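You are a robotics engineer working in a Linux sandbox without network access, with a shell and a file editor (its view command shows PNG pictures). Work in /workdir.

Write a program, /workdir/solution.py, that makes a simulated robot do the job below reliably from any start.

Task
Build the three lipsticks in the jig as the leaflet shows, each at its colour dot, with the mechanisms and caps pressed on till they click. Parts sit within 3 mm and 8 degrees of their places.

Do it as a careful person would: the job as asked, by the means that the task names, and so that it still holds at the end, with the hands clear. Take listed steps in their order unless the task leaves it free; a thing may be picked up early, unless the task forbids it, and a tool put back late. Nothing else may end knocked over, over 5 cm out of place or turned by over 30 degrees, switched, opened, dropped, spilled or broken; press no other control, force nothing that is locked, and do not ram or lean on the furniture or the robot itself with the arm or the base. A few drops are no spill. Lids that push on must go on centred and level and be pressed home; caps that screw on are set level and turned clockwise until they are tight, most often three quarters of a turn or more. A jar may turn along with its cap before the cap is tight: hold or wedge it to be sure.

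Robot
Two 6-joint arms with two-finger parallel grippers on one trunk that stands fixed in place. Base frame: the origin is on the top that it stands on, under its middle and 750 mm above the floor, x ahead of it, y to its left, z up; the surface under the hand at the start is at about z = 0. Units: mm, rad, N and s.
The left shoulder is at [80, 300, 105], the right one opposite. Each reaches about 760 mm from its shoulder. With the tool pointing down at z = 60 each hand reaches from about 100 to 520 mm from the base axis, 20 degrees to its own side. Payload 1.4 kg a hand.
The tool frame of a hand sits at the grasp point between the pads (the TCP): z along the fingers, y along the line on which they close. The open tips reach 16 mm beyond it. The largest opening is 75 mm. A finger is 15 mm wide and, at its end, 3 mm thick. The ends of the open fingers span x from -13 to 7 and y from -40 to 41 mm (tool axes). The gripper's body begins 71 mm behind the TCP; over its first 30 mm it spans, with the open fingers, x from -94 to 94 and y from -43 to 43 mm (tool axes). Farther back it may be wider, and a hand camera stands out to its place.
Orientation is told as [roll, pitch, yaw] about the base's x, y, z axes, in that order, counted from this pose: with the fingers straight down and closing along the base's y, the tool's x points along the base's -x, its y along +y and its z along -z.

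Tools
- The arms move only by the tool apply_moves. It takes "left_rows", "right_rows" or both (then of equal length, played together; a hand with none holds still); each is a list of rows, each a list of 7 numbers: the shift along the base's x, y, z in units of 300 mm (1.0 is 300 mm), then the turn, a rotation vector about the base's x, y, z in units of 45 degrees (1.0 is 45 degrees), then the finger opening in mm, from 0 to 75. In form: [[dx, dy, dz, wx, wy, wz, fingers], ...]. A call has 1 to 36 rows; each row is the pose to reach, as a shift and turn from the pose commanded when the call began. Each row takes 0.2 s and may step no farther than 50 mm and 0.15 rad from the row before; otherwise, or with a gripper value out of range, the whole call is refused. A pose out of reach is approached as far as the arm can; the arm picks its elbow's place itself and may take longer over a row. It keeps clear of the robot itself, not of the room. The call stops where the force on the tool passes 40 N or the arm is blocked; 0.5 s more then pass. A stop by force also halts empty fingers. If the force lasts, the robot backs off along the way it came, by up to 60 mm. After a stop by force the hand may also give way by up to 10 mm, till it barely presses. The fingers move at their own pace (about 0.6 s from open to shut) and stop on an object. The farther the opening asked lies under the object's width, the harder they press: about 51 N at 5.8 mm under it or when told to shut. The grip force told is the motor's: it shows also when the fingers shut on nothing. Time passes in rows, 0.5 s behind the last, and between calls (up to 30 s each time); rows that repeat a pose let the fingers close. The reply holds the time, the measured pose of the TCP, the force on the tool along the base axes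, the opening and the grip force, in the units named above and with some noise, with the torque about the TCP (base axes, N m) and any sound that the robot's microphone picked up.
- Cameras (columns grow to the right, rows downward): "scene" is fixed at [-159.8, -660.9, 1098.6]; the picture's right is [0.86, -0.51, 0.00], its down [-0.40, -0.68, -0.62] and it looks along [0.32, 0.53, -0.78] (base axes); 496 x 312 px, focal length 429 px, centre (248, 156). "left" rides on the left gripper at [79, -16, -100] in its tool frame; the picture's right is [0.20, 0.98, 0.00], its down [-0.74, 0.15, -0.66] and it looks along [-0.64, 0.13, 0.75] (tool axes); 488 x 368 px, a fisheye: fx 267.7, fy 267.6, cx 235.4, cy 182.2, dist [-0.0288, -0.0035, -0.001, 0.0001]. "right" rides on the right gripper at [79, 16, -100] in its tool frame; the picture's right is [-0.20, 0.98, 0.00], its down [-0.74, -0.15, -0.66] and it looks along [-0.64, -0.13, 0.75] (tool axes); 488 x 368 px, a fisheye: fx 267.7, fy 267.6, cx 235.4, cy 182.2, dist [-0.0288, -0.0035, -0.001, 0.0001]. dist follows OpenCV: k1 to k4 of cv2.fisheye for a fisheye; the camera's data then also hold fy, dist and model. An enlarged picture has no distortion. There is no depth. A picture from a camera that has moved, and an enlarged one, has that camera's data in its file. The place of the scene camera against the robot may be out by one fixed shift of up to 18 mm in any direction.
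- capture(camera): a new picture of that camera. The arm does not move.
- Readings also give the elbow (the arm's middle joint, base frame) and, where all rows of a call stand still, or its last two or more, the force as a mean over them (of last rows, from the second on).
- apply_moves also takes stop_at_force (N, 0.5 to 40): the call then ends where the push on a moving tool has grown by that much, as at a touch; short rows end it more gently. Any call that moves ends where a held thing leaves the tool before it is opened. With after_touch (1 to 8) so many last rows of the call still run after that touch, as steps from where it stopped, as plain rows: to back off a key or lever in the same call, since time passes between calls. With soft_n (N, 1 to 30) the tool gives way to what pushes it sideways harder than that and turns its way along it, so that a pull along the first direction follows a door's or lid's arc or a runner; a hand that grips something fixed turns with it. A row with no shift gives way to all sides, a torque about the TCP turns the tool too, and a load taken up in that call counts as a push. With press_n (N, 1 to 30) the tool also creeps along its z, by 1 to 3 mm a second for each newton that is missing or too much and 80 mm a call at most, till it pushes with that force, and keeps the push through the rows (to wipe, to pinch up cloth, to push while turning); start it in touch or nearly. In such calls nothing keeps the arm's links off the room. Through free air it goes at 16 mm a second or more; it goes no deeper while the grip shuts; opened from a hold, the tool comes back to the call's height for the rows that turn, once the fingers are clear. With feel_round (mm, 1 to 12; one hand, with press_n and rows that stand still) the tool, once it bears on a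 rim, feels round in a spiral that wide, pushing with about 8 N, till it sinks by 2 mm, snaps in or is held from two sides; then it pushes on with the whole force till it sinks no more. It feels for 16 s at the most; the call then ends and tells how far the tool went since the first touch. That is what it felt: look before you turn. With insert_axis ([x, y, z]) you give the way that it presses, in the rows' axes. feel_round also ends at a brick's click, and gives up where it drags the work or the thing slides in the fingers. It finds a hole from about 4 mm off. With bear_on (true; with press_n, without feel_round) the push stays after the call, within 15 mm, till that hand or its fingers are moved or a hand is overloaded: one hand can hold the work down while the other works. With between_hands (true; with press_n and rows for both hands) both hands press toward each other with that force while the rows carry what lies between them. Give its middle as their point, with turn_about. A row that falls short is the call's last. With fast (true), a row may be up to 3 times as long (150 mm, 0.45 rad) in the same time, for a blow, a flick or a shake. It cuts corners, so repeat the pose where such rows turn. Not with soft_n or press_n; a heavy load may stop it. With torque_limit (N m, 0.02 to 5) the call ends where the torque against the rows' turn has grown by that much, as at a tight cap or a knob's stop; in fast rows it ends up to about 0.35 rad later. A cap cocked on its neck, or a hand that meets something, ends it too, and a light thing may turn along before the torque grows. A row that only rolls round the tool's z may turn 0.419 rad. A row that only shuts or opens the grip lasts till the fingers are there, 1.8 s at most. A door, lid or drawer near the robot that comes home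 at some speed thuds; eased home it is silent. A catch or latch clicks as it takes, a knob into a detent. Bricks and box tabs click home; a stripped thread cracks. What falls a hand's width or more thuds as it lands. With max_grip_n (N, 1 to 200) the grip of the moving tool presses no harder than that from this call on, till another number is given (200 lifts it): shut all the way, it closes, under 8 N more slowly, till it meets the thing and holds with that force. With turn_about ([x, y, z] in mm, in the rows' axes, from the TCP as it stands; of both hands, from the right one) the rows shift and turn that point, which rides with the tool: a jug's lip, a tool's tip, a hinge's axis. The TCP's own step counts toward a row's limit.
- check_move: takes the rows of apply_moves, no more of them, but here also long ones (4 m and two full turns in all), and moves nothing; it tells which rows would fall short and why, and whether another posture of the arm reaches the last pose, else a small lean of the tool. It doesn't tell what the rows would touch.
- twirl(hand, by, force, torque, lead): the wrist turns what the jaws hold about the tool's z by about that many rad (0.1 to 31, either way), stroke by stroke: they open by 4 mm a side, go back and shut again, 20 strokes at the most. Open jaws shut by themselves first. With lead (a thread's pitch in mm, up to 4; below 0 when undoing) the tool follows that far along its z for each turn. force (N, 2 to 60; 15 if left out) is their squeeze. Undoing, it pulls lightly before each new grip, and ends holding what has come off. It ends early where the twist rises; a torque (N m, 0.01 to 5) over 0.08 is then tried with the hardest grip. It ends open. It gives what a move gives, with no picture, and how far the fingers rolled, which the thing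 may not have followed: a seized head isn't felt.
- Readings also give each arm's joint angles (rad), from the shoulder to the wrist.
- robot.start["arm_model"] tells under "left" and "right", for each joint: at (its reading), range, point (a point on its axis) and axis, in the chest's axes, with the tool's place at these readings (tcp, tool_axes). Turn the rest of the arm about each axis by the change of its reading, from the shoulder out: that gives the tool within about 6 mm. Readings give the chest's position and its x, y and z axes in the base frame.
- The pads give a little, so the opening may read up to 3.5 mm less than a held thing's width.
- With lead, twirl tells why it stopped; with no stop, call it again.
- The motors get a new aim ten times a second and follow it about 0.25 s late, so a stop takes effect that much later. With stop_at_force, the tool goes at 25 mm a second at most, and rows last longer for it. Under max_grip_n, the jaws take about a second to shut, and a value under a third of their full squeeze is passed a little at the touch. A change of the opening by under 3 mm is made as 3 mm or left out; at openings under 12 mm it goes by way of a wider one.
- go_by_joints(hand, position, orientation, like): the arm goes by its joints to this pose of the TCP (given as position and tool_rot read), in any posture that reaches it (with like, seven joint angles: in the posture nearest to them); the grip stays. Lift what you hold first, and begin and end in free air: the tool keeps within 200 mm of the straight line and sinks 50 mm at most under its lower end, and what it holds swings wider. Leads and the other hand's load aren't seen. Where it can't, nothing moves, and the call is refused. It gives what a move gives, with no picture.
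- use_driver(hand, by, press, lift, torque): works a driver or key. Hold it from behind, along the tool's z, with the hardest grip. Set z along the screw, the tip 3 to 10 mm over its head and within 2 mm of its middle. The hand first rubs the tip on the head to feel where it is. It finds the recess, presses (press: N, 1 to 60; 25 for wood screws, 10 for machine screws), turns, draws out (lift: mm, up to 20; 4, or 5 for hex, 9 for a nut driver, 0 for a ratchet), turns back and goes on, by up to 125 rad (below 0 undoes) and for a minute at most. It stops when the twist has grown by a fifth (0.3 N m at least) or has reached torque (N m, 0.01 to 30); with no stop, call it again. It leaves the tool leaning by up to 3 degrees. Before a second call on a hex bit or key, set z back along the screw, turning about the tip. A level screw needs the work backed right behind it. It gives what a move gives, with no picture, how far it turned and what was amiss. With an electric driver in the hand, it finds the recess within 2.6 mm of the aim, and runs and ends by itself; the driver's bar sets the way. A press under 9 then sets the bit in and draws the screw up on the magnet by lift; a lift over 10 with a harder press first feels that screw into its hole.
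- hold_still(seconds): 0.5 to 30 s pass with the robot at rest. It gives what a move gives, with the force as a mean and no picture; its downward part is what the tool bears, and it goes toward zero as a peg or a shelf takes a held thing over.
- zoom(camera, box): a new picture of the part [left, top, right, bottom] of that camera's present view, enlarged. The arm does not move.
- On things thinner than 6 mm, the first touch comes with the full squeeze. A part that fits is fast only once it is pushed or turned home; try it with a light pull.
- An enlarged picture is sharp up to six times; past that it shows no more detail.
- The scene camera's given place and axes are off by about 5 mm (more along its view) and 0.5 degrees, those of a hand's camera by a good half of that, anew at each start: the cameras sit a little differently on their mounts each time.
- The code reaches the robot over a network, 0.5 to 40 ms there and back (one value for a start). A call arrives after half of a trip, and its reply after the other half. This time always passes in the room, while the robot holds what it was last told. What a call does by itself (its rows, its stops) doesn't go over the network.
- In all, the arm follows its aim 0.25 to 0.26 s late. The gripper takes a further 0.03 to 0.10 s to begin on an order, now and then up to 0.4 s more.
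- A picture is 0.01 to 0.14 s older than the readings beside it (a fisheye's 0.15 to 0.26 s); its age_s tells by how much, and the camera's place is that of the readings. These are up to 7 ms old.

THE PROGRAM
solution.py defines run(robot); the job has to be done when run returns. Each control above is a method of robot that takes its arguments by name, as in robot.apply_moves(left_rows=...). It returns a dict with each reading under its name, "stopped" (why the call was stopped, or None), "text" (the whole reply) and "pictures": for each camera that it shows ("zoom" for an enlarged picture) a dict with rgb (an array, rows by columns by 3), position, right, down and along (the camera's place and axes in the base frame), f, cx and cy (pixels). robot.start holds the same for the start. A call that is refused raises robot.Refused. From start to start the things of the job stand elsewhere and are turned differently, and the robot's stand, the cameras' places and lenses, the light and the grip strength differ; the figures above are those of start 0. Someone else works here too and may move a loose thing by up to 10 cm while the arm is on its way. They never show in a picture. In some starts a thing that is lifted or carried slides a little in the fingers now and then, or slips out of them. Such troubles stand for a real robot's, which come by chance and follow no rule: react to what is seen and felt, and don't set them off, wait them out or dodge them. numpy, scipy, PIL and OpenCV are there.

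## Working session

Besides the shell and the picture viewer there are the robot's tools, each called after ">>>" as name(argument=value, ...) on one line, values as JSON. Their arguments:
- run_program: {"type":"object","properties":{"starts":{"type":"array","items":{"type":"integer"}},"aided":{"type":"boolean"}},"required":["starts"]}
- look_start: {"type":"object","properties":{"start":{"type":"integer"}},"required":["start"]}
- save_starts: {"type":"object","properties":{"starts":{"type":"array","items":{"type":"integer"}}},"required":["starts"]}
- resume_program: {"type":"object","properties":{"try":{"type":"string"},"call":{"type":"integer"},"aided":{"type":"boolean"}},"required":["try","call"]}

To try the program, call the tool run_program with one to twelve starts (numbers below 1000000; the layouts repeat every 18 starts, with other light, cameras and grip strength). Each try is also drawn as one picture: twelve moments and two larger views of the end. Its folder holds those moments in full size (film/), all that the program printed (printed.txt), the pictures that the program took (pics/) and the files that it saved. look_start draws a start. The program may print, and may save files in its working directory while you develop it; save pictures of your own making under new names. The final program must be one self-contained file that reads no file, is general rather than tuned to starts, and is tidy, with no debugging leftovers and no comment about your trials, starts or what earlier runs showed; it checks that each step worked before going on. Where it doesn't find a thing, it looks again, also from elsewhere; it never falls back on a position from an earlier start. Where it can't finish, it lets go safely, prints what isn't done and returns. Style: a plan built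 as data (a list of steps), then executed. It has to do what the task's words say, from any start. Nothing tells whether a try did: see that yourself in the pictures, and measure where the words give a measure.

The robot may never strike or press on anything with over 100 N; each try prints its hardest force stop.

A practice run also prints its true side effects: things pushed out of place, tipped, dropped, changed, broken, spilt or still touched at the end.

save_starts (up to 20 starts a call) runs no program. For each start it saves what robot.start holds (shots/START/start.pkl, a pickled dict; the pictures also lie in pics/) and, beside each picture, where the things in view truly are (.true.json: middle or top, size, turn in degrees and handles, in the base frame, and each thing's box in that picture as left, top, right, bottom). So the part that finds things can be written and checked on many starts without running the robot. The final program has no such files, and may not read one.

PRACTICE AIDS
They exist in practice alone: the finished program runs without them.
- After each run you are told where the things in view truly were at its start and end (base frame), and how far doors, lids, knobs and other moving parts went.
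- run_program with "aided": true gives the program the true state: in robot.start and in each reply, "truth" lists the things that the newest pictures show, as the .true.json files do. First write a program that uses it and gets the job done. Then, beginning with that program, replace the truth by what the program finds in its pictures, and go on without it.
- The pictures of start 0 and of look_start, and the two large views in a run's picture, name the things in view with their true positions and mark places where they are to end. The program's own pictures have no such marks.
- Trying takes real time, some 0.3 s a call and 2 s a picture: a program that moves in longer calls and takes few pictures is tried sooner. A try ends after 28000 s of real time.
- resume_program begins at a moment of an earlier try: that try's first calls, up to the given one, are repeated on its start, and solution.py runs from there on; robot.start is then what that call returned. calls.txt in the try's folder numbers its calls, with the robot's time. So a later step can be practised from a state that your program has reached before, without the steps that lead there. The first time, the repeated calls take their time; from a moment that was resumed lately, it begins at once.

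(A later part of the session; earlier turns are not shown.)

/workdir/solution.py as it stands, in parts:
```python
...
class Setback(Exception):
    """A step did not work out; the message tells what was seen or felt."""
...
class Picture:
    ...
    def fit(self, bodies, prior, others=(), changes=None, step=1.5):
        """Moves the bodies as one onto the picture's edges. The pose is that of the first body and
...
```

```bash
cd /workdir; sed -n 880,1300p solution.py
```

```text
        """Poses from start to goal that swing round the arm's foot, drawn in so as to pass the leaflet."""
        def in_polar(pose, limit):
            radius, bearing = self.chain.polar(pose.p)
            spin = Rotation.from_matrix(turn(-UP * bearing) @ pose.R @ attitude(0.0, 0.0))
            return np.array([min(radius, limit), bearing, pose.p[2], *spin.as_euler('zyx')])

        limit = self.OUTER if np.linalg.norm(goal.p - start.p) > 40 else np.inf
        knots = [in_polar(start, np.inf), in_polar(start, limit), in_polar(goal, limit), in_polar(goal, np.inf)]
        way = [knots[0]]
        for a, b in zip(knots, knots[1:]):
            change = abs(b - a)
            length = np.linalg.norm(change[:3] * [1, max(a[0], b[0]), 1])
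            count = int(np.ceil(max(length / 35, (change[1] + np.linalg.norm(change[3:])) / 0.13)))
            way += list(np.linspace(a, b, count + 1)[1:])
        radius, bearing, height, *angles = np.transpose(way)
        spin = Rotation.from_euler('zyx', np.transpose(angles)).as_matrix()
        return Pose(np.c_[self.chain.foot + (radius * [np.cos(bearing), np.sin(bearing)]).T, height],
                    turn(np.outer(bearing, UP)) @ spin @ attitude(0.0, 0.0))

    def rise(self):
        if self.pose.p[2] < self.CRUISE - 6:
            self.follow(self.climb(self.pose))

    def swing_over(self, goal):
        """Rises and swings to over the goal, or to the goal itself if that is high enough."""
        self.rise()
        self.follow(self.arc(self.pose, self.raised(goal)))

    def travel(self, goal):
        """Rises, swings over and comes down on the goal."""
        self.swing_over(goal)
        self.settle(goal, 4.0)

    def can_reach(self, goal, spare):
        """Whether the robot finds the way to the goal clear of its own body, with so much to spare."""
        self.rise()
        ends = joined(goal.shifted(UP * 45), goal)
        nearer = ends.shifted(np.r_[spare * unit(self.chain.foot - goal.p[:2]), 0])
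        way = joined(self.arc(self.pose, self.raised(goal))[::-2][::-1], ends[0], nearer)
        text = self.call('check_move', **self.rows(self.told.change_to(self.told_for(way))))['text']
        short = re.search(r'fall short: row [\d, ]*?(\d+) \(', text)
        return 'body' not in text and 'other arm' not in text and not (short and int(short[1]) > len(way.p) - 3)

    def set_fingers(self, opening):
        self.opening = opening
        self.send(np.zeros((3, 6)))
        return float(self.reading('width'))

    def look(self, points):
        """An enlarged picture that holds the points. It carries the tool's pose and the joint readings."""
        local = (self.pose @ self.mount).inward(points)
        angle = np.arctan2(np.hypot(*local[:, :2].T), local[:, 2])[:, None]
        pixels = [self.lens['cx'], self.lens['cy']] + self.lens['f'] * angle * unit(local[:, :2])
        size = np.array(self.lens['rgb'].shape[1::-1])
        low = np.clip(pixels.min(0), 0, size - 30)
        high = np.clip(pixels.max(0), low + 30, size)
        data = self.call('zoom', camera=self.side, box=[*map(float, low), *map(float, high)])['pictures']['zoom']
        q = self.chain.solve(camera_pose(data) @ self.nominal.inverse())[0]
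        tool = self.model.pose_at(q)
        picture = Picture(data, tool @ self.mount, [Body(Fingers(float(self.reading('width'))), tool)])
        picture.tool, picture.joints = tool, q
        return picture


# ---------------------------------------------------------------- the room

def hand_points(opening):
    """Points on the outside of the fingers, the gripper's body and the camera, in the tool's frame."""
    z, across, out, side = grid([17, 12, 6, -2, -11, -25, -45], np.linspace(0, 1, 5), [0, 1], [-1, 1]).T
    thick = np.interp(z, [-45, -11, 17], [21, 7.5, 3])
    fingers = np.c_[5.5 + across * (0.9 * z - 27), side * (opening / 2 + out * thick), z]
    body = np.vstack([grid([-94, -76, -58], span(40, 20), [-52]), grid([-94, -44, 8], [-50, 0, 50], [-71, -130])])
    return np.vstack([fingers, body, ball([84, 0, -106], [24, 38, 24])])


class Room:
    """What is known of the table: the jig, the parts that lie about and the three stacks in the jig."""
    WALL_GAP, WORK_REACH = 560.0, 410.0

    def __init__(self, arms):
        self.arms, self.jig, self.leaflet = arms, None, None
        self.loose, self.trays, self.stacks, self.holes = [], [], [[], [], []], {}

    def built(self, jig):
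        """The parts of the stacks, which are kept in the jig's frame, for a jig at this pose."""
        return [Part(part.kind, part.colour, jig @ part.pose) for stack in self.stacks for part in stack]

    def seat(self, hole, height):
        return self.jig @ Pose(JIG.HOLES[hole] + UP * height)

    def parts(self):
        return self.loose + self.built(self.jig)

    def carrier(self):
        return next((arm for arm in self.arms if arm.load), None)

    def update(self, picture, fallen=()):
        """Brings the list of loose parts in line with a picture. Parts of the fallen kinds and colours
        are sought on their sides too."""
        known, seen = self.parts(), standing_parts(picture)
        seen += [part for kind, colour in fallen for part in lying_parts(picture, kind, colour)]
        for part in [part for part in self.loose if np.linalg.norm(part.pose.p - picture.camera.p) < 300]:
            others = [other.body for other in known if other is not part]
            twins = [twin for twin in seen if str(twin) == str(part) and np.linalg.norm(twin.pose.p - part.pose.p) < 20]
            if twins:
                part.pose = max(twins, key=lambda twin: twin.support).pose
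            elif (in_full_view(picture, part.shape, part.pose, others)
                  and fit_resting(picture, part.shape, part.pose, 7.0).support < 0.33):
                self.loose.remove(part)
        rivals = distinct(seen + self.parts(), lambda part: picture.ground(picture.project(part.top), 30.0), 11.0)
        rivals = distinct(rivals, lambda part: picture.ground(picture.project(part.middle), 15.0), 8.0)
        seen = [part for part in rivals if part in seen and self.is_free(part.middle)]
        self.loose = distinct(seen + self.loose, lambda part: part.middle[:2], 16.0)

    def is_free(self, place):
        """Whether a loose part of this job can stand at the place."""
        x, y, _ = self.jig.inward(place)
        on_jig = abs(x + 4) < 37.5 and abs(y) < 117.5
        return abs(y) < self.WORK_REACH and not on_jig and self.leaflet_gap(place) > -30 * (not self.leaflet)

    def is_bare(self, points, spare=0.0):
        """Whether the table under the points is clear of the trays, the jig and all behind it."""
        x, y, _ = np.moveaxis(self.jig.inward(points), -1, 0)
        bare = (x < -40 - spare) | ((x < 30) & (abs(y) > 120 + spare))
        for place in self.trays:
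            bare &= np.linalg.norm(points[..., :2] - place[:2], axis=-1) > 50 + spare
        return bare

    def leaflet_gap(self, points):
        """Distance from the leaflet, or from anywhere that it may be as long as it has not been seen."""
        x, y, _ = np.moveaxis((self.leaflet or self.jig @ LEAFLET.USUAL).inward(points), -1, 0)
        ahead, aside = (0, 0) if self.leaflet else (35, 110)
        return np.maximum(-x - ahead, abs(y) - aside - LEAFLET.CORNERS[1, 1])

    def furniture_gap(self, points):
        """Distance of the points from the leaflet, the wall and the trunk."""
        return np.min([self.leaflet_gap(points), self.WALL_GAP - self.jig.inward(points)[..., 1],
                       np.linalg.norm(points[..., :2] + 0.2 * points[..., 2:] * [1, 0], axis=-1) - 40], 0)

    def elbow_room(self, arm, points):
        """Distance of a hand's points from the furniture and, roughly, from the arms' feet."""
        return np.min([self.furniture_gap(points)] + [
            np.linalg.norm(points[..., :2] - each.chain.foot, axis=-1) - (42 if each is arm else 90)
            for each in self.arms], 0)

    def clutter_gap(self, points, but_at=(0, 0)):
        """Distance of the points from the parts, each taken as a column that stands on the table,
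        but for those at the given place."""
        gap = np.full(points.shape[:-1], 99.0)
        for part in self.parts():
            if np.linalg.norm(part.pose.p[:2] - but_at[:2]) > 3:
                radius = part.shape.radius if part.pose.upright else part.shape.reach
                top = part.middle[2] + part.shape.depth(-part.pose.axis[2])
                beside = np.linalg.norm(points[..., :2] - part.middle[:2], axis=-1) - radius
                gap = np.minimum(gap, np.maximum(beside, points[..., 2] - top))
        return gap

    def viewpoint(self, arm, target, swing=0.0, tilt=10 * DEG, distance=270.0):
        """A safe pose near the wanted kind that shows the target clear of the fingers, and its cost."""
        swings, tilts, distances = grid(span(90, 15) * DEG, np.arange(0, 51, 10) * DEG, np.arange(220, 521, 30)).T
        R = attitude(arm.chain.polar(target)[1] + swings, tilts)
        ray = unit(np.array([-0.3, -arm.mount.p[1] / 300, 1.0]))
        poses = Pose(target - (R @ (arm.mount.p + distances[:, None] * ray)[..., None])[..., 0], R)
        cost = (((swings - swing) / (50 * DEG)) ** 2 + ((tilts - tilt) / (20 * DEG)) ** 2
                + ((distances - distance) / 60) ** 2)
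        points = (poses[:, None] @ Pose(hand_points(arm.WIDE))).p
        radius, bearing = arm.chain.polar(poses.p)
        safe = ((arm.margin(poses) > 0.05) & (poses.p[:, 2] > arm.CRUISE - 5) & (radius > 150)
                & (abs(bearing) < 85 * DEG) & (self.elbow_room(arm, points).min(-1) > 30))
        cost = np.where(safe, cost, np.inf)
        return poses[np.argmin(cost)], cost.min()

    def allows(self, arm, goal, spare=0.0):
        """Whether the arm can go to the goal, and leave it again, without touching furniture or itself."""
        over = arm.raised(goal)
        way = joined(arm.climb(goal), arm.arc(over, arm.station(arm.chain.polar(goal.p)[1], 250, over.p[2], 0.0)))
        if self.leaflet_gap((way[:, None] @ Pose(hand_points(42.0))).p).min() < 8:
            return False
        self.make_way_for(arm)
        return arm.can_reach(goal, spare)

    def park(self, arm):
        """Draws an arm back to its own side and raises its hand."""
        for bearing in -arm.inward * np.array([25, 10, 0]) * DEG:
            rest = arm.station(bearing, 200, 420, 70 * DEG)
            if self.jig and self.furniture_gap(rest.outward(hand_points(arm.WIDE))).min() > 10:
                break
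        if np.linalg.norm(arm.pose.p - rest.p) > 40:
            arm.swing_over(rest)

    def make_way_for(self, arm):
        self.park(self.arms[arm is self.arms[0]])


# ---------------------------------------------------------------- calibration

class Calibration:
    """Finds each camera's place on its hand from the fingers, and the errors of the joints and
    the place of the jig from sightings of the jig. The second arm is made to agree with the first."""

    def __init__(self, room):
        self.room, self.fingers, self.solutions, self.dots = room, {}, {}, []
        self.sightings, self.agreed = {arm: [] for arm in room.arms}, None

    def measure_mount(self, arm):
        picture = arm.look(arm.pose.outward(grid([-30, 8], [-58, 58], [-25, 22])))
        fingers = Body(picture.screens.pop().shape, Pose(np.zeros(3)))
        picture.camera = arm.nominal
        changes = shifts(span(9, 0.6), span(7, 0.6), span(9, 0.6))
        fit = picture.fit([fingers], spread(4.0, 0.4 * DEG), changes=changes, step=0.6)
        if fit.support < 0.4:
            raise Setback(f'the {arm.side} camera does not show its fingers clearly')
        self.fingers[arm] = fit.pose, np.linalg.cholesky(fit.covariance + spread(0.3, 0.1 * DEG))
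        arm.mount = fit.pose.inverse() @ arm.nominal

    def learn(self, arm, picture, fit):
        """Adds a sighting, and fits the arm's errors and the jig's place to all that the arm has seen."""
        to_camera = np.kron(np.eye(2), picture.camera.R.T)
        covariance = to_camera @ (fit.covariance + spread(0.5, 0.15 * DEG)) @ to_camera.T
        seen = picture.camera.inverse() @ fit.pose
        self.sightings[arm].append((picture.joints, seen.p, seen.R, np.linalg.inv(np.linalg.cholesky(covariance))))
        joints, places, turns, whiten = map(np.array, zip(*self.sightings[arm]))
        fingers, looseness = self.fingers[arm]

        def unpack(x):
            jig = Pose([fit.pose.p[0] + 50 * x[0], fit.pose.p[1] + 50 * x[1], JIG.TOP], turn(UP * x[2]))
            mount = fingers.nudged(looseness @ x[21:]).inverse() @ arm.nominal
            return jig, Misreading(arm.chain, x[3:21].reshape(3, 6)), mount

        def misfit(x):
            jig, model, mount = unpack(x)
            miss = ((model.pose_at(joints) @ mount).inverse() @ jig).change_to(Pose(places, turns))
            miss = (whiten @ miss[..., None]).ravel()
            discord = self.agreed.change_to(jig)[[0, 1, 5]] / [1.0, 1.0, 0.3 * DEG] if self.agreed else []
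            return np.r_[x, discord, miss / (1 + (miss / 3) ** 2) ** 0.25]

        self.solutions[arm] = least_squares(misfit, self.solutions.get(arm, np.zeros(27)), ftol=1e-3).x
        self.room.jig, arm.model, arm.mount = unpack(self.solutions[arm])

    def sight(self, arm, points):
        """Looks for the jig in a picture of the points, and learns from it if it shows."""
        picture = arm.look(points)
        fit = find_jig(picture)
        if fit.support < 0.55 or fit.count < 150:
            return False
        self.learn(arm, picture, fit)
        self.read_dots(picture, fit.pose)
        return True

    def read_dots(self, picture, jig):
        """Names the holes by their dots: the reddest one, the one most unlike it and the third."""
        dots = [jig.outward(circle(dot, 3.5, 16)[:, :3]) for dot in JIG.DOTS]
        if picture.shows(np.vstack(dots)).all():
            self.dots.append([picture.colour(dot) for dot in dots])
            red, green, blue = np.median(self.dots, 0).T
            self.room.holes = dict(zip(('teal', 'black', 'red'), np.argsort(2 * red - green - blue)))

    def discover(self):
        for bearing, arm in product(np.array([35, 0, 65]) * DEG, self.room.arms):
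            self.room.make_way_for(arm)
            arm.swing_over(arm.station(bearing * arm.inward, 210, 190, 15 * DEG))
            if arm not in self.fingers:
                self.measure_mount(arm)
            if self.sight(arm, arm.pose.outward(grid([-140, 60], [-200, 200], [200]))):
                return
        raise Setback('the jig is nowhere to be seen')

    def perform(self, arm):
        """Sights the jig from several sides."""
        self.room.make_way_for(arm)
        for swing, tilt, distance in [(0, 20, 330), (-50, 10, 270), (0, 0, 250), (50, 10, 270), (0, 40, 300)]:
            pose, cost = self.room.viewpoint(arm, self.room.jig.p, swing * DEG, tilt * DEG, distance)
            if cost < np.inf:
                arm.swing_over(pose)
                if arm not in self.fingers:
                    self.measure_mount(arm)
                self.sight(arm, self.room.jig.outward(JIG.CORNERS * 1.25))
        if len(self.sightings[arm]) > 2:
            self.agreed = self.room.jig


# ---------------------------------------------------------------- searching

def find_leaflet(room):
    """Measures where the leaflet stands, so that the hands can work close to it."""
    usual = room.jig @ LEAFLET.USUAL
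    arm = min(room.arms, key=lambda arm: arm.chain.polar(usual.p)[0])
    bearing = arm.chain.polar(usual.p)[1]
    room.make_way_for(arm)
    arm.swing_over(arm.station(bearing, 230, 230, 50 * DEG))
    picture = arm.look(usual.outward(LEAFLET.CORNERS * [1, 1.5, 1.1]))
    x, y, yaw = grid(span(44, 4), span(40, 4), span(12, 2) * DEG).T
    prior = spread([20, 20, 3], np.array([0.5, 3, 4]) * DEG)
    fit = max((picture.fit([Body(LEAFLET, usual.shifted([0, aside, 0]))], prior,
                           changes=np.c_[x, y, np.zeros((len(x), 3)), yaw], step=8.0) for aside in (-80, 0, 80)),
              key=lambda fit: fit.support)
    room.leaflet = fit.pose if fit.support > 0.4 else None


def look_at(room, spot, swing=0.0):
    """A picture of the table round a spot, from the arm that has the best view, if either has one."""
    (pose, cost), arm = min(((room.viewpoint(arm, spot, swing), arm) for arm in room.arms),
                            key=lambda option: option[0][1])
    if cost == np.inf:
        return None
    room.make_way_for(arm)
    arm.swing_over(pose)
    return arm.look(spot + grid([-85, 85], [-90, 90], [-20, 30]))


def survey(room, missing, near=None, fallen=False):
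    """Looks over the table, and again from other sides, until nothing is missing. Given a place, it
    looks outward from there and stops as soon as it has the parts, which may be sought as fallen over."""
    for swing, shift in [(0, 0), (45, 55), (-45, -55)]:
        spots = [np.array([x + shift / 2, room.jig.p[1] + y + shift, 20.0])
                 for k, y in enumerate(span(340, 170)) for x in [110, 270, 430][::(-1) ** k]]
        if near is not None:
            spots = [np.r_[near[:2], 20.0]] + sorted(spots, key=lambda spot: np.linalg.norm(spot - near))
        for spot in spots:
            if near is not None and not missing():
                return
            picture = look_at(room, spot, swing * DEG)
            if picture:
                room.update(picture, missing() if fallen else ())
        if not missing():
            return


# ---------------------------------------------------------------- handling

# How each kind of part is gripped and put in: its width at the fingers and the length that they
# leave bare at its foot; then, over the jig's top, the height of the ledge that would stop the
# fingers and those of the part's foot when it enters, is let go and rests; and the lean from which
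# it rights itself on the table.
Fitting = namedtuple('Fitting', 'width bare ledge entry release rest lean clicks')
FITTINGS = {
    'base': Fitting(24.0, 14.5, 0.0, 0.0, -12.0, -12.0, 15 * DEG, False),
    'weight': Fitting(18.0, 6.7, 18.0, 18.0, 14.2, -9.0, 30 * DEG, False),
    'mechanism': Fitting(16.8, 33.0, 0.0, 18.0, 4.0, 4.0, 7 * DEG, True),
    'bullet': Fitting(11.6, 21.0, 58.0, 58.0, 38.0, 25.0, 7 * DEG, False),
    'collar': Fitting(24.0, 2.5, 0.0, 63.0, 20.0, 20.0, 35 * DEG, False),
    'cap': Fitting(24.0, 13.0, 0.0, 63.0, 29.0, 29.0, 10 * DEG, True),
}
PLAY, STEEPEST, LOW_THINGS = 18.0, 44 * DEG, 13.0


def hold_for(kind, tilts):
    """The tool's poses in a part's frame when it grips the part at these tilts. Fingers that come
    square to the part reach a little past its axis."""
    R = attitude(0.0, tilts)
    height = FITTINGS[kind].bare + 5.6 * np.sin(np.abs(tilts)) + np.cos(tilts)
    past = np.interp(np.abs(tilts), [50 * DEG, 90 * DEG], [0.0, 3.5])
    return Pose(np.multiply.outer(height, UP) - R @ Fingers.PINCH + past[:, None] * R[..., 2], R)


def tilt_of(holds):
    return np.arctan2(holds.axis[..., 0], -holds.axis[..., 2])


def relaxed(kind, holds, goal):
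    """The holds as they serve at the goal. A part that was taken up lying is stood on the table with
    a lean, so that the hand need not lie so flat."""
    leans = FITTINGS[kind].lean * (tilt_of(holds) > STEEPEST) * goal.upright
    spins, edge = turn(np.multiply.outer(leans, [0, 1, 0])), np.array([SHAPES[kind].radius, 0, 0])
    return Pose(edge - spins @ edge, spins) @ holds


def placements(room, arm, kind, holds, pose):
    """A part at the pose, turned about its own axis in all ways, and for each hold and turn what
    it costs the arm to be there. The cost is infinite where it cannot be."""
    stances = pose @ Pose(np.zeros((36, 3)), turn(np.outer(np.arange(36) * 10 * DEG, UP)))
    tools = stances[None] @ holds[:, None]
    across = tools.R[..., 1]
    swing = wrap(np.arctan2(-across[..., 0], across[..., 1]) - arm.chain.polar(pose.p)[1])
    costs = np.full(swing.shape, np.inf)
    fair = ((abs(swing) < 110 * DEG) & (abs(across[..., 2]) < 0.12) & (tools.axis[..., 2] < -0.45)
            & (arm.chain.polar(tools.p)[0] < 660))
    if fair.any():
        tools, hand = tools[fair], hand_points(FITTINGS[kind].width + PLAY)
        points = (tools[:, None] @ Pose(hand)).p
        sight = pose.p + ((tools @ arm.mount).p - pose.p)[:, None] * np.linspace(0.1, 0.9, 25)[:, None]
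        margin = np.minimum(arm.margin(tools), arm.margin(tools.shifted(UP * 50)))
        clutter, furniture = room.clutter_gap(points, pose.p).min(-1), room.furniture_gap(points).min(-1)
        ground = (points[..., 2] - LOW_THINGS * ~room.is_bare(points))[:, hand[:, 2] < -20].min(-1)
        grounded = (ground < 3) | JIG.contains(room.jig.inward(points) + UP * 4).any(-1)
        cost = ((swing[fair] / (60 * DEG)) ** 2 + 3 * np.clip(1 - margin / 0.25, 0, 1) ** 2
                + 8 * np.clip(1 - clutter / 14, 0, 1) ** 2 + 5 * np.clip(1 - furniture / 35, 0, 1) ** 2
                + 3 * np.clip(1 - room.elbow_room(arm, points).min(-1) / 35, 0, 2.5) ** 2
                + 4 * np.clip(1 - room.clutter_gap(sight, pose.p).min(-1) / 14, 0, 1.5) ** 2
                + 6 * np.clip(1 - ground / 12, 0, 1) ** 2 + (arm.chain.polar(tools.p)[0] / 450) ** 4)
        costs[fair] = np.where((margin > 0.03) & (clutter > 2) & (furniture > 6) & ~grounded, cost, np.inf)
    return stances, costs


@dataclass(eq=False)
class Grasp:
    """A way to take a part: its pose, turned as suits the arm, and the tool's pose in its frame."""
    arm: Arm
    part: Part
    stance: Pose
    hold: Pose
    cost: float

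    @property
    def tool(self):
        return self.stance @ self.hold


def grasps(room, part):
    """The ways for either arm to take a part."""
    tilts = (np.arange(-40, 51, 5) if part.pose.upright else np.array([48, 52, 56, 60, 65, 72, 90, -90])) * DEG
    slants = tilts - 8 * DEG if part.pose.upright else 90 * DEG - abs(tilts)
    holds, options = hold_for(part.kind, tilts), []
    for arm in room.arms:
        stances, costs = placements(room, arm, part.kind, holds, part.pose)
        for hold, slant, some in zip(holds, slants, costs):
            options += [Grasp(arm, part, stances[k], hold, cost + (slant / (20 * DEG)) ** 2)
                        for k, cost in enumerate(some) if cost < np.inf]
    return options
```

```bash
cd /workdir; sed -n 1300,1746p solution.py
```

```text
def leading_to(room, options, goal):
    """Those of the grasps with which the part can then be brought to the goal, the best first."""
    total = {}
    for arm in room.arms:
        own = [grasp for grasp in options if grasp.arm is arm]
        if own:
            kind, holds = own[0].part.kind, {id(grasp.hold): grasp.hold for grasp in own}
            costs = placements(room, arm, kind, relaxed(kind, joined(*holds.values()), goal), goal)[1]
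            later = dict(zip(holds, costs.min(1)))
            total.update({grasp: grasp.cost + later[id(grasp.hold)] for grasp in own})
    return sorted((grasp for grasp in total if total[grasp] < np.inf), key=total.get)


def best_grasp(room, options, goal, spare):
    """The best grasp for the goal that the robot allows. Those that it does not are struck off."""
    for grasp in leading_to(room, options, goal):
        if room.allows(grasp.arm, grasp.tool, spare):
            return grasp
        options.remove(grasp)
    return None


def free_spots(room, near):
    """Upright poses on the bare table between the robot and the jig, the nearest first."""
    places = grid([135, 165, 195, 225], room.jig.p[1] + span(360, 30), [0])
    free = (room.clutter_gap(places) > 35) & room.is_bare(places, 25.0)
    for arm in room.arms:
        free &= arm.chain.polar(places)[0] > 170
    return [Pose(place) for place in sorted(places[free], key=lambda place: np.linalg.norm(place - near))]


def stages(room, part, seat):
    """Where the part may go next on its way to the seat, the most direct way first: to the seat, upright
    onto the table, or laid on the table so that it can be stood up from there."""
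    def passable(pose, goal):
        return leading_to(room, grasps(room, Part(part.kind, part.colour, pose)), goal)

    if part.pose.upright:
        yield seat
    spots = free_spots(room, part.pose.p)
    yield from (spot for spot in spots if passable(spot, seat))
    for spot in [] if part.pose.upright else spots:
        laid = [part.shape.lying(heading).shifted(spot.p) for heading in np.arange(12) * 30 * DEG]
        fair = [bool(passable(pose, spot)) for pose in laid]
        yield from (pose for k, pose in enumerate(laid) if fair[k - 1] and fair[k] and fair[(k + 1) % 12])


def close_up(arm, *bodies):
    """A picture that the bodies just fill."""
    return arm.look(np.vstack([pose.outward(circle(UP * z, shape.radius + 5, 8)[:, :3])
                               for shape, pose in bodies for z in (-4, shape.height + 3)]))


def measure_load(arm, *also, others=()):
    """Measures how the load sits in the fingers, where it may have slid or swung. Returns the picture,
    which also holds the further bodies, and the load as a body in it. The others may hide part of it."""
    own, shape = arm.load.pose, arm.load.shape
    own = own.nudged(np.r_[0, -own.p[1], 0, np.cross(own.axis, unit(own.axis * [1, 0, 1]))])
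    picture = close_up(arm, Body(shape, arm.pose @ own), *also)
    pose, pinch, across = picture.tool @ own, picture.tool.outward(Fingers.PINCH), picture.tool.R[:, 1]
    axes = np.c_[np.cross(across, pose.axis), across, pose.axis]
    prior = spread([2.0, 1.0, 2.0], np.array([0.5, 3.0, 0.1]) * DEG, axes)
    fit = picture.fit([shape.seen_at(pose)], prior, others, step=0.9)
    for reach, good in [(1.0, 1.0), (2.5, 0.45)]:
        if fit.support < good:
            ahead, along, pitch = grid(span(4 * reach, 0.8), span(8 * reach, 0.8), span(12 * reach, 1.5) * DEG).T
            spins = np.outer(pitch, across)
            changes = np.c_[np.c_[ahead, 0 * ahead, along] @ axes.T + np.cross(spins, pose.p - pinch), spins]
            moved = picture.fit([shape.seen_at(pose)], prior * reach ** 2, others, changes, step=0.9)
            fit = moved if moved.support > fit.support + 0.05 * reach else fit
    if fit.support < 0.35:
        raise Setback(f'the {arm.load} does not show in the fingers as it should')
    arm.load.pose = picture.tool.inverse() @ fit.pose
    return picture, Body(shape, fit.pose)


def pick(room, grasp):
    """Takes a loose part."""
    arm, wanted, fitting = grasp.arm, grasp.part, FITTINGS[grasp.part.kind]
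    arm.opening = fitting.width + PLAY
    arm.travel(grasp.tool.shifted(UP * max(0.0, 68 - grasp.stance.p[2] - fitting.bare * wanted.pose.upright)))
    if wanted.pose.upright:
        room.update(arm.look(wanted.middle + grid([-50, 50], [-65, 65], [-20, 25])))
    part = next((part for part in room.loose
                 if str(part) == str(wanted) and np.linalg.norm(part.pose.p - wanted.pose.p) < 14), None)
    if part is None:
        raise Setback(f'the {wanted} is not where it was seen')
    stance = Pose(part.pose.p, grasp.stance.R)
    if room.clutter_gap((stance @ grasp.hold).outward(hand_points(arm.opening)), stance.p).min() < 0:
        raise Setback(f'there is no longer room for the hand round the {part}')
    room.loose.remove(part)
    grip(grasp, stance)


def grip(grasp, stance):
    """Comes down on a part that is at about this pose, by pictures, and lifts it. It is then the
    arm's load, with its pose in the tool's frame."""
    arm, part, fitting = grasp.arm, grasp.part, FITTINGS[grasp.part.kind]
    clear = part.shape.height + 5 - fitting.bare if stance.upright else part.shape.radius + 10
    for lift, tolerance, reach in [(clear, 3.0, 9.0), (0.0, 1.3, 7.0)]:
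        for _ in range(3):
            arm.settle((stance @ grasp.hold).shifted(UP * lift), tolerance, step=10.0, stop_at_force=15)
            picture = close_up(arm, Body(part.shape, stance))
            fit = fit_resting(picture, part.shape, stance, reach)
            if fit.support < 0.45:
                raise Setback(f'the {part} is not under the fingers')
            miss, stance = np.linalg.norm((fit.pose.p - stance.p)[:2]), fit.pose
            if miss < tolerance + 1.7:
                break
    arm.load = Part(part.kind, part.colour, picture.tool.inverse() @ stance)
    if abs(arm.set_fingers(0.0) + 1.5 - fitting.width) > 2.5:
        let_go(arm)
        raise Setback(f'the fingers did not close on the {part}')
    arm.glide(arm.pose.shifted(UP * 15))
    measure_load(arm)


def bring(room, arm, hold, goal, height):
    """Carries the load to a height over the goal. Returns the goal, turned as suits the arm."""
    stances, (costs,) = placements(room, arm, arm.load.kind, hold[None], goal)
    for k in np.argsort(costs):
        if costs[k] < np.inf and room.allows(arm, stances[k] @ hold):
            arm.travel(stances[k].shifted(UP * height) @ hold)
            return stances[k]
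    raise Setback(f'the {arm.load} sits in the fingers so that it cannot be put in its place')


def let_go(arm):
    """Opens the fingers and lifts them straight off the load."""
    kind, arm.load = arm.load.kind, None
    arm.set_fingers(FITTINGS[kind].width + PLAY)
    arm.glide(arm.pose.shifted(UP * 45), step=12.0)


def put_down(room, arm, spot):
    """Sets the load down on the table, and looks how it has come to rest."""
    part = arm.load
    hold = relaxed(part.kind, part.pose.inverse(), spot)
    start = bring(room, arm, hold, spot.shifted(UP * 4), 26.0).shifted(UP * 6) @ hold
    arm.settle(start, 2.0)
    arm.bear_down(start, 20.0, 2.5)
    let_go(arm)
    room.update(arm.look(spot.p + grid([-50, 50], [-65, 65], [-10, 50])),
                [] if spot.upright else [(part.kind, part.colour)])


def set_aside(room, arm):
    """Sets the load down on a free spot: upright if the arm can, or else just as it is held."""
    spots = free_spots(room, arm.pose.p)
    for spot in spots:
        hold = relaxed(arm.load.kind, arm.load.pose.inverse(), spot)
        if placements(room, arm, arm.load.kind, hold[None], spot.shifted(UP * 4))[1].min() < 8:
            return put_down(room, arm, spot)
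    for spot in spots:
        radius, bearing = arm.chain.polar(spot.p)
        start = arm.station(bearing, radius, 70.0, 10 * DEG)
        if radius < arm.OUTER and room.allows(arm, start):
            arm.travel(start)
            arm.bear_down(start, 60.0, 2.5)
            return let_go(arm)
    raise DeadEnd(f'there is no free spot for the {arm.load}')


# ---------------------------------------------------------------- putting parts in

def sight_jig(room, arm, hole, height, others=()):
    """The jig's pose as it shows to an arm that is over one of its holes."""
    picture = arm.look(room.jig.outward(JIG.HOLES[hole] + grid([-40, 32], [-85, 85], [0, height])))
    fit = picture.fit([Body(JIG, room.jig)] + [part.body for part in room.built(room.jig)], spread(5.0, 0.7 * DEG),
                      others, shifts(span(15, 1.5), span(15, 1.5), span(6, 2)), step=2.5)
    if fit.support < 0.35:
        raise Setback('the jig does not show as it should')
    return fit.pose


def stack_bodies(room, hole, jig):
    return [Body(part.shape, jig @ part.pose) for part in room.stacks[hole]]


def fit_stack(room, picture, hole, jig, others, covered=False):
    """The jig's pose as it follows from one stack, or from its empty hole. A stack that is mostly
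    covered is easily mistaken, and so is sought only close to where it should be."""
    bodies = stack_bodies(room, hole, jig) or [Body(JIG, jig)]
    doubt, changes = (0.7, shifts(*[span(1, 0.5)] * 3)) if covered else (1.5, shifts(*[span(4, 0.5)] * 2))
    fit = picture.fit(bodies, spread(doubt, 0.1 * DEG), [*others, Body(JIG, jig)], changes, 0.6 if covered else 0.8)
    if fit.support < 0.35:
        raise Setback('the seat does not show as it should')
    return fit.pose @ bodies[0].pose.inverse() @ jig


def sight_foot(room, arm, hole, jig, covered=False):
    """From one picture of the load and its seat: the jig's pose, and where the load's foot is from
    the middle of the hole's mouth, in the jig's axes."""
    below = Pose(JIG.HOLES[hole] + UP * (FITTINGS[arm.load.kind].entry - 15))
    picture, held = measure_load(arm, Body(SHAPES['collar'], jig @ below), others=stack_bodies(room, hole, jig))
    jig = fit_stack(room, picture, hole, jig, [held], covered)
    return jig, jig.inward(held.pose.p) - JIG.HOLES[hole]


def line_up(room, arm, hole):
    """Brings the load to just over its seat, and returns the last sight of its foot. It only ever
    goes down, since the joints jump aside when they reverse."""
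    fitting, mouth = FITTINGS[arm.load.kind], JIG.HOLES[hole]
    seat = room.seat(hole, fitting.release)
    spin = room.jig.R.T @ bring(room, arm, arm.load.pose.inverse(), seat, fitting.entry - fitting.release + 27).R
    jig = sight_jig(room, arm, hole, fitting.entry, [measure_load(arm)[1]])

    def hover(gap, gain):
        arm.ease(jig @ Pose(mouth + UP * (fitting.entry + gap), spin) @ arm.load.pose.inverse(), gain)

    for _ in range(4):
        hover(17, 1.0)
        gap = 17
        for _ in range(8):
            hover(min(gap - 2.5, max(gap - 6, 3.5)), 0.6)
            jig, foot = sight_foot(room, arm, hole, jig)
            gap = foot[2] - fitting.entry
            if gap < 5.5:
                break
        if gap < 5.5 and np.hypot(*foot[:2]) < 1.7:
            return jig, foot
        hover(22, 0.0)
    raise Setback(f'the {arm.load} does not come into line with its seat')


def drop_in(room, arm, hole, jig, lowest):
    """Lets a part that the fingers cannot follow fall from the mouth of its seat. So that it does not
    tumble, it must hang past the edge and free of the wall, with the fingers clear of the rim, which
    they touch when its foot is at the lowest. Returns whether it got past the edge."""
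    fitting = FITTINGS[arm.load.kind]
    highest = fitting.entry - 2.8
    lowest = min(lowest, highest - 2.0)
    foot = sight_foot(room, arm, hole, jig, covered=True)[1]
    for _ in range(4):
        if foot[2] > highest + 1.3 or (np.hypot(*foot[:2]) < 0.8 and lowest < foot[2] < highest):
            break
        arm.glide(arm.pose.shifted(0.7 * jig.R @ np.clip(UP * (lowest + highest) / 2 - foot, -1.5, 1.5)))
        foot = sight_foot(room, arm, hole, jig, covered=True)[1]
    if foot[2] < highest:
        arm.set_fingers(fitting.width + 2.5)
    return foot[2] < highest


def insert(room, arm, hole):
    """Lines the load up and pushes it home. Returns the jig's pose."""
    part, fitting = arm.load, FITTINGS[arm.load.kind]
    jig, foot = line_up(room, arm, hole)
    start = arm.pose.shifted(jig.R @ (foot * [-0.6, -0.6, 0]))
    lowest = fitting.ledge - part.pose.inward([Fingers.TIP, Fingers.FLARE[0]])[:, 2].min() + 0.5
    distance = foot[2] - max(fitting.release, lowest)
    gone, clicked = arm.bear_down(start, distance - 3 * fitting.clicks, 8.0)
    if fitting.clicks:
        home = clicked or (gone > distance - 6.0 and arm.bear_down(start, distance, 30.0, for_click=True)[1])
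    elif fitting.entry - fitting.release < 10:
        home = drop_in(room, arm, hole, jig, lowest)
    else:
        home = gone > distance - 1.6
    if not home:
        arm.glide(start.shifted(UP * 6), step=8.0)
        raise Setback(f'the {part} does not go home')
    return jig


def find_on_stack(room, arm, hole, jig, part):
    """Where a part, given in its place in the jig's frame, shows on top of its stack, and how far that
    is above its place. None if it does not show there."""
    expected = Body(part.shape, jig @ part.pose)
    picture = close_up(arm, Body(part.shape, expected.pose.shifted(UP * 6)),
                       Body(SHAPES['base'], jig @ Pose(JIG.HOLES[hole] - UP * 8)))
    jig = fit_stack(room, picture, hole, jig, [expected])
    fit = picture.fit([Body(part.shape, jig @ part.pose)], spread([0.5, 0.5, 3.0], 0.5 * DEG),
                      [Body(JIG, jig), *stack_bodies(room, hole, jig)],
                      shifts(span(1, 0.5), span(1, 0.5), np.arange(-3, 14, 0.5)), step=0.8)
    return (fit.pose.p, jig.inward(fit.pose.p)[2] - part.pose.p[2]) if fit.support > 0.42 else None


# ---------------------------------------------------------------- the job

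Step = namedtuple('Step', 'kind colour dot')
BULLETS = {'red': 'pink', 'black': 'red', 'teal': 'purple'}
PLAN = [Step(kind, {'base': dot, 'cap': dot, 'bullet': bullet}.get(kind, ''), dot)
        for kind in ('base', 'weight', 'mechanism', 'bullet', 'collar', 'cap') for dot, bullet in BULLETS.items()]


def missing(room):
    """The kinds and colours of which fewer parts are known than the plan needs."""
    return Counter(step[:2] for step in PLAN) - Counter((part.kind, part.colour) for part in room.parts())


def prepare(room):
    calibration = Calibration(room)
    calibration.discover()
    for arm in sorted(room.arms, key=lambda arm: arm.chain.polar(room.jig.p)[0]):
        calibration.perform(arm)
    find_leaflet(room)
    survey(room, lambda: missing(room))
    room.trays = [part.pose.p for part in room.loose if part.kind != 'bullet']


class Effort:
    """The work on one step of the plan, which is taken up again after each setback. A part that has
    left the fingers at its seat counts as released until it has been looked at there."""
    PATIENCE = 16

    def __init__(self, room, step):
        self.room, self.hole, self.fitting = room, room.holes[step.dot], FITTINGS[step.kind]
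        self.part = Part(step.kind, step.colour, Pose(JIG.HOLES[self.hole] + UP * self.fitting.rest))
        self.near, self.tried, self.jams = room.jig.p, [], 0
        self.released = self.home = self.dropped = False

    def perform(self):
        patience = self.PATIENCE
        while patience > 0:
            action = self.place if self.room.carrier() else self.inspect if self.released else self.fetch
            try:
                action()
                patience, trouble = patience - 0.5, Setback(f'the {self.part} is still not in its place')
            except Setback as setback:
                patience, trouble = patience - setback.weight, setback
                self.check_hold()
            if self.home and not self.released:
                return self.room.stacks[self.hole].append(self.part)
        raise trouble

    def check_hold(self):
        """Notes where the load was lost, if it was."""
        arm = self.room.carrier()
        if arm:
            with suppress(Setback):
                arm.set_fingers(0.0)
            if arm.empty:
                self.near, self.dropped, arm.load = arm.pose.p, True, None
                self.released = np.linalg.norm((self.near - self.room.seat(self.hole, 0).p)[:2]) < 60
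                arm.opening = self.fitting.width + PLAY

    def sought(self):
        return [name for name in missing(self.room) if name == (self.part.kind, self.part.colour)]

    def fetch(self):
        """Finds the part and picks it up. If it cannot go straight to the jig, it is put down where it can."""
        for fallen in [True] if self.dropped else [False, True]:
            survey(self.room, self.sought, self.near, fallen)
        seat = self.room.seat(self.hole, self.fitting.release)
        grasp, goal = self.choose_grasp(seat)
        self.near, self.jams = grasp.part.pose.p, 0
        self.tried.append(grasp)
        pick(self.room, grasp)
        if goal is not seat:
            self.near = goal.p
            put_down(self.room, grasp.arm, goal)

    def is_fresh(self, grasp):
        """Whether a grasp is unlike those that were tried, and its arm has not failed there twice."""
        alike = [np.linalg.norm(other.tool.change_to(grasp.tool)[3:]) < 20 * DEG for other in self.tried
                 if other.arm is grasp.arm and np.linalg.norm(other.stance.p - grasp.stance.p) < 12]
        return len(alike) < 2 and not any(alike)

    def choose_grasp(self, seat):
        """How to take the part, and where to take it."""
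        room = self.room
        parts = [part for part in room.loose if str(part) == str(self.part)]
        if not parts:
            raise DeadEnd(f'the {self.part} is nowhere to be seen')
        for upright in (True, False):
            every = [grasp for part in parts if part.pose.upright == upright for grasp in grasps(room, part)]
            for spare, options in [(6.0, [grasp for grasp in every if self.is_fresh(grasp)]), (1.0, every)]:
                for goal in stages(room, every[0].part, seat) if options else []:
                    grasp = best_grasp(room, options, goal, spare)
                    if grasp:
                        return grasp, goal
        room.loose = [part for part in room.loose if part not in parts]
        raise DeadEnd(f'neither arm can get at the {self.part}')

    def place(self):
        """Puts the load in and looks at it. After three failures, or if it is held too flat for that,
        it is set down to be taken anew."""
        arm = self.room.carrier()
        self.jams += 1
        if self.jams > 3 or abs(tilt_of(arm.load.pose.inverse())) > STEEPEST:
            set_aside(self.room, arm)
            self.near = arm.pose.p
            return
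        jig = insert(self.room, arm, self.hole)
        self.released = self.home = True
        let_go(arm)
        self.released = not self.shows_home(find_on_stack(self.room, arm, self.hole, jig, self.part))

    def shows_home(self, found):
        """A part that clicks is home only if that was heard, any other if it is low enough."""
        return bool(found) and (self.home if self.fitting.clicks else found[1] < 4.0)

    def inspect(self):
        """Looks at the stack anew, and takes the part off if it is there but not home. One that was
        felt to go in and is beyond the fingers' reach is left for the next part to push down."""
        room, fitting, self.released = self.room, self.fitting, False
        there = Part(self.part.kind, self.part.colour, room.seat(self.hole, fitting.release))
        options = [grasp for grasp in grasps(room, there) if grasp.tool.axis[2] < -0.99]
        grasp = best_grasp(room, options, there.pose, 1.0)
        if grasp is None:
            return
        arm = grasp.arm
        arm.opening = fitting.width + PLAY
        arm.travel(grasp.tool.shifted(UP * 55))
        found = find_on_stack(room, arm, self.hole, sight_jig(room, arm, self.hole, fitting.entry), self.part)
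        if self.shows_home(found):
            self.home = True
        elif found and fitting.rest + found[1] + fitting.bare > fitting.ledge:
            self.released, self.home = True, False
            grip(grasp, Pose(found[0], grasp.stance.R))
            self.released = False


def free_hands(room):
    """Sets down whatever is still held."""
    for _ in range(3):
        arm = room.carrier()
        if arm and arm.empty:
            arm.load = None
        elif arm:
            with suppress(Setback):
                set_aside(room, arm)


def run(robot):
    room = Room([Arm(robot, side) for side in ('left', 'right')])
    undone = list(PLAN)
    try:
        prepare(room)
    except Setback as setback:
        print(f'Cannot begin: {setback}.')
    else:
        for step in PLAN:
            if step == next(other for other in undone if other.dot == step.dot) and not room.carrier():
                try:
                    Effort(room, step).perform()
                    undone.remove(step)
                except Setback as setback:
                    print(f'Stopped at the {step.dot} dot: {setback}.')
                    free_hands(room)
    for arm in room.arms:
        with suppress(Setback):
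            room.park(arm)
    for step in undone:
        print('Not done:', *filter(None, step[1::-1]), f'at the {step.dot} dot.')
    if not undone:
        print('All three lipsticks are built.')
```

```bash
cd /workdir; export OMP_NUM_THREADS=1 OPENBLAS_NUM_THREADS=1; python - <<'E'
import re
p='dev/src/70_handling.py'
s=open(p).read()
a="            if fit.support < 0.45:\n                raise Setback(f'the {part} is not under the fingers')"
b="            if fit.support < (0.45 if stance.upright else 0.36):\n                raise Setback(f'the {part} is not under the fingers')"
assert s.count(a)==1
open(p,'w').write(s.replace(a,b))
E
python dev/mk.py; python -m pyflakes solution.py 2>&1 | head; tail -5 solution.py; cp -r dev/src dev/src_ctx9a; cp solution.py dev/solution_ctx9a.py
```

```text
1746 lines
python3.13: No module named pyflakes
            room.park(arm)
    for step in undone:
        print('Not done:', *filter(None, step[1::-1]), f'at the {step.dot} dot.')
    if not undone:
        print('All three lipsticks are built.')
```

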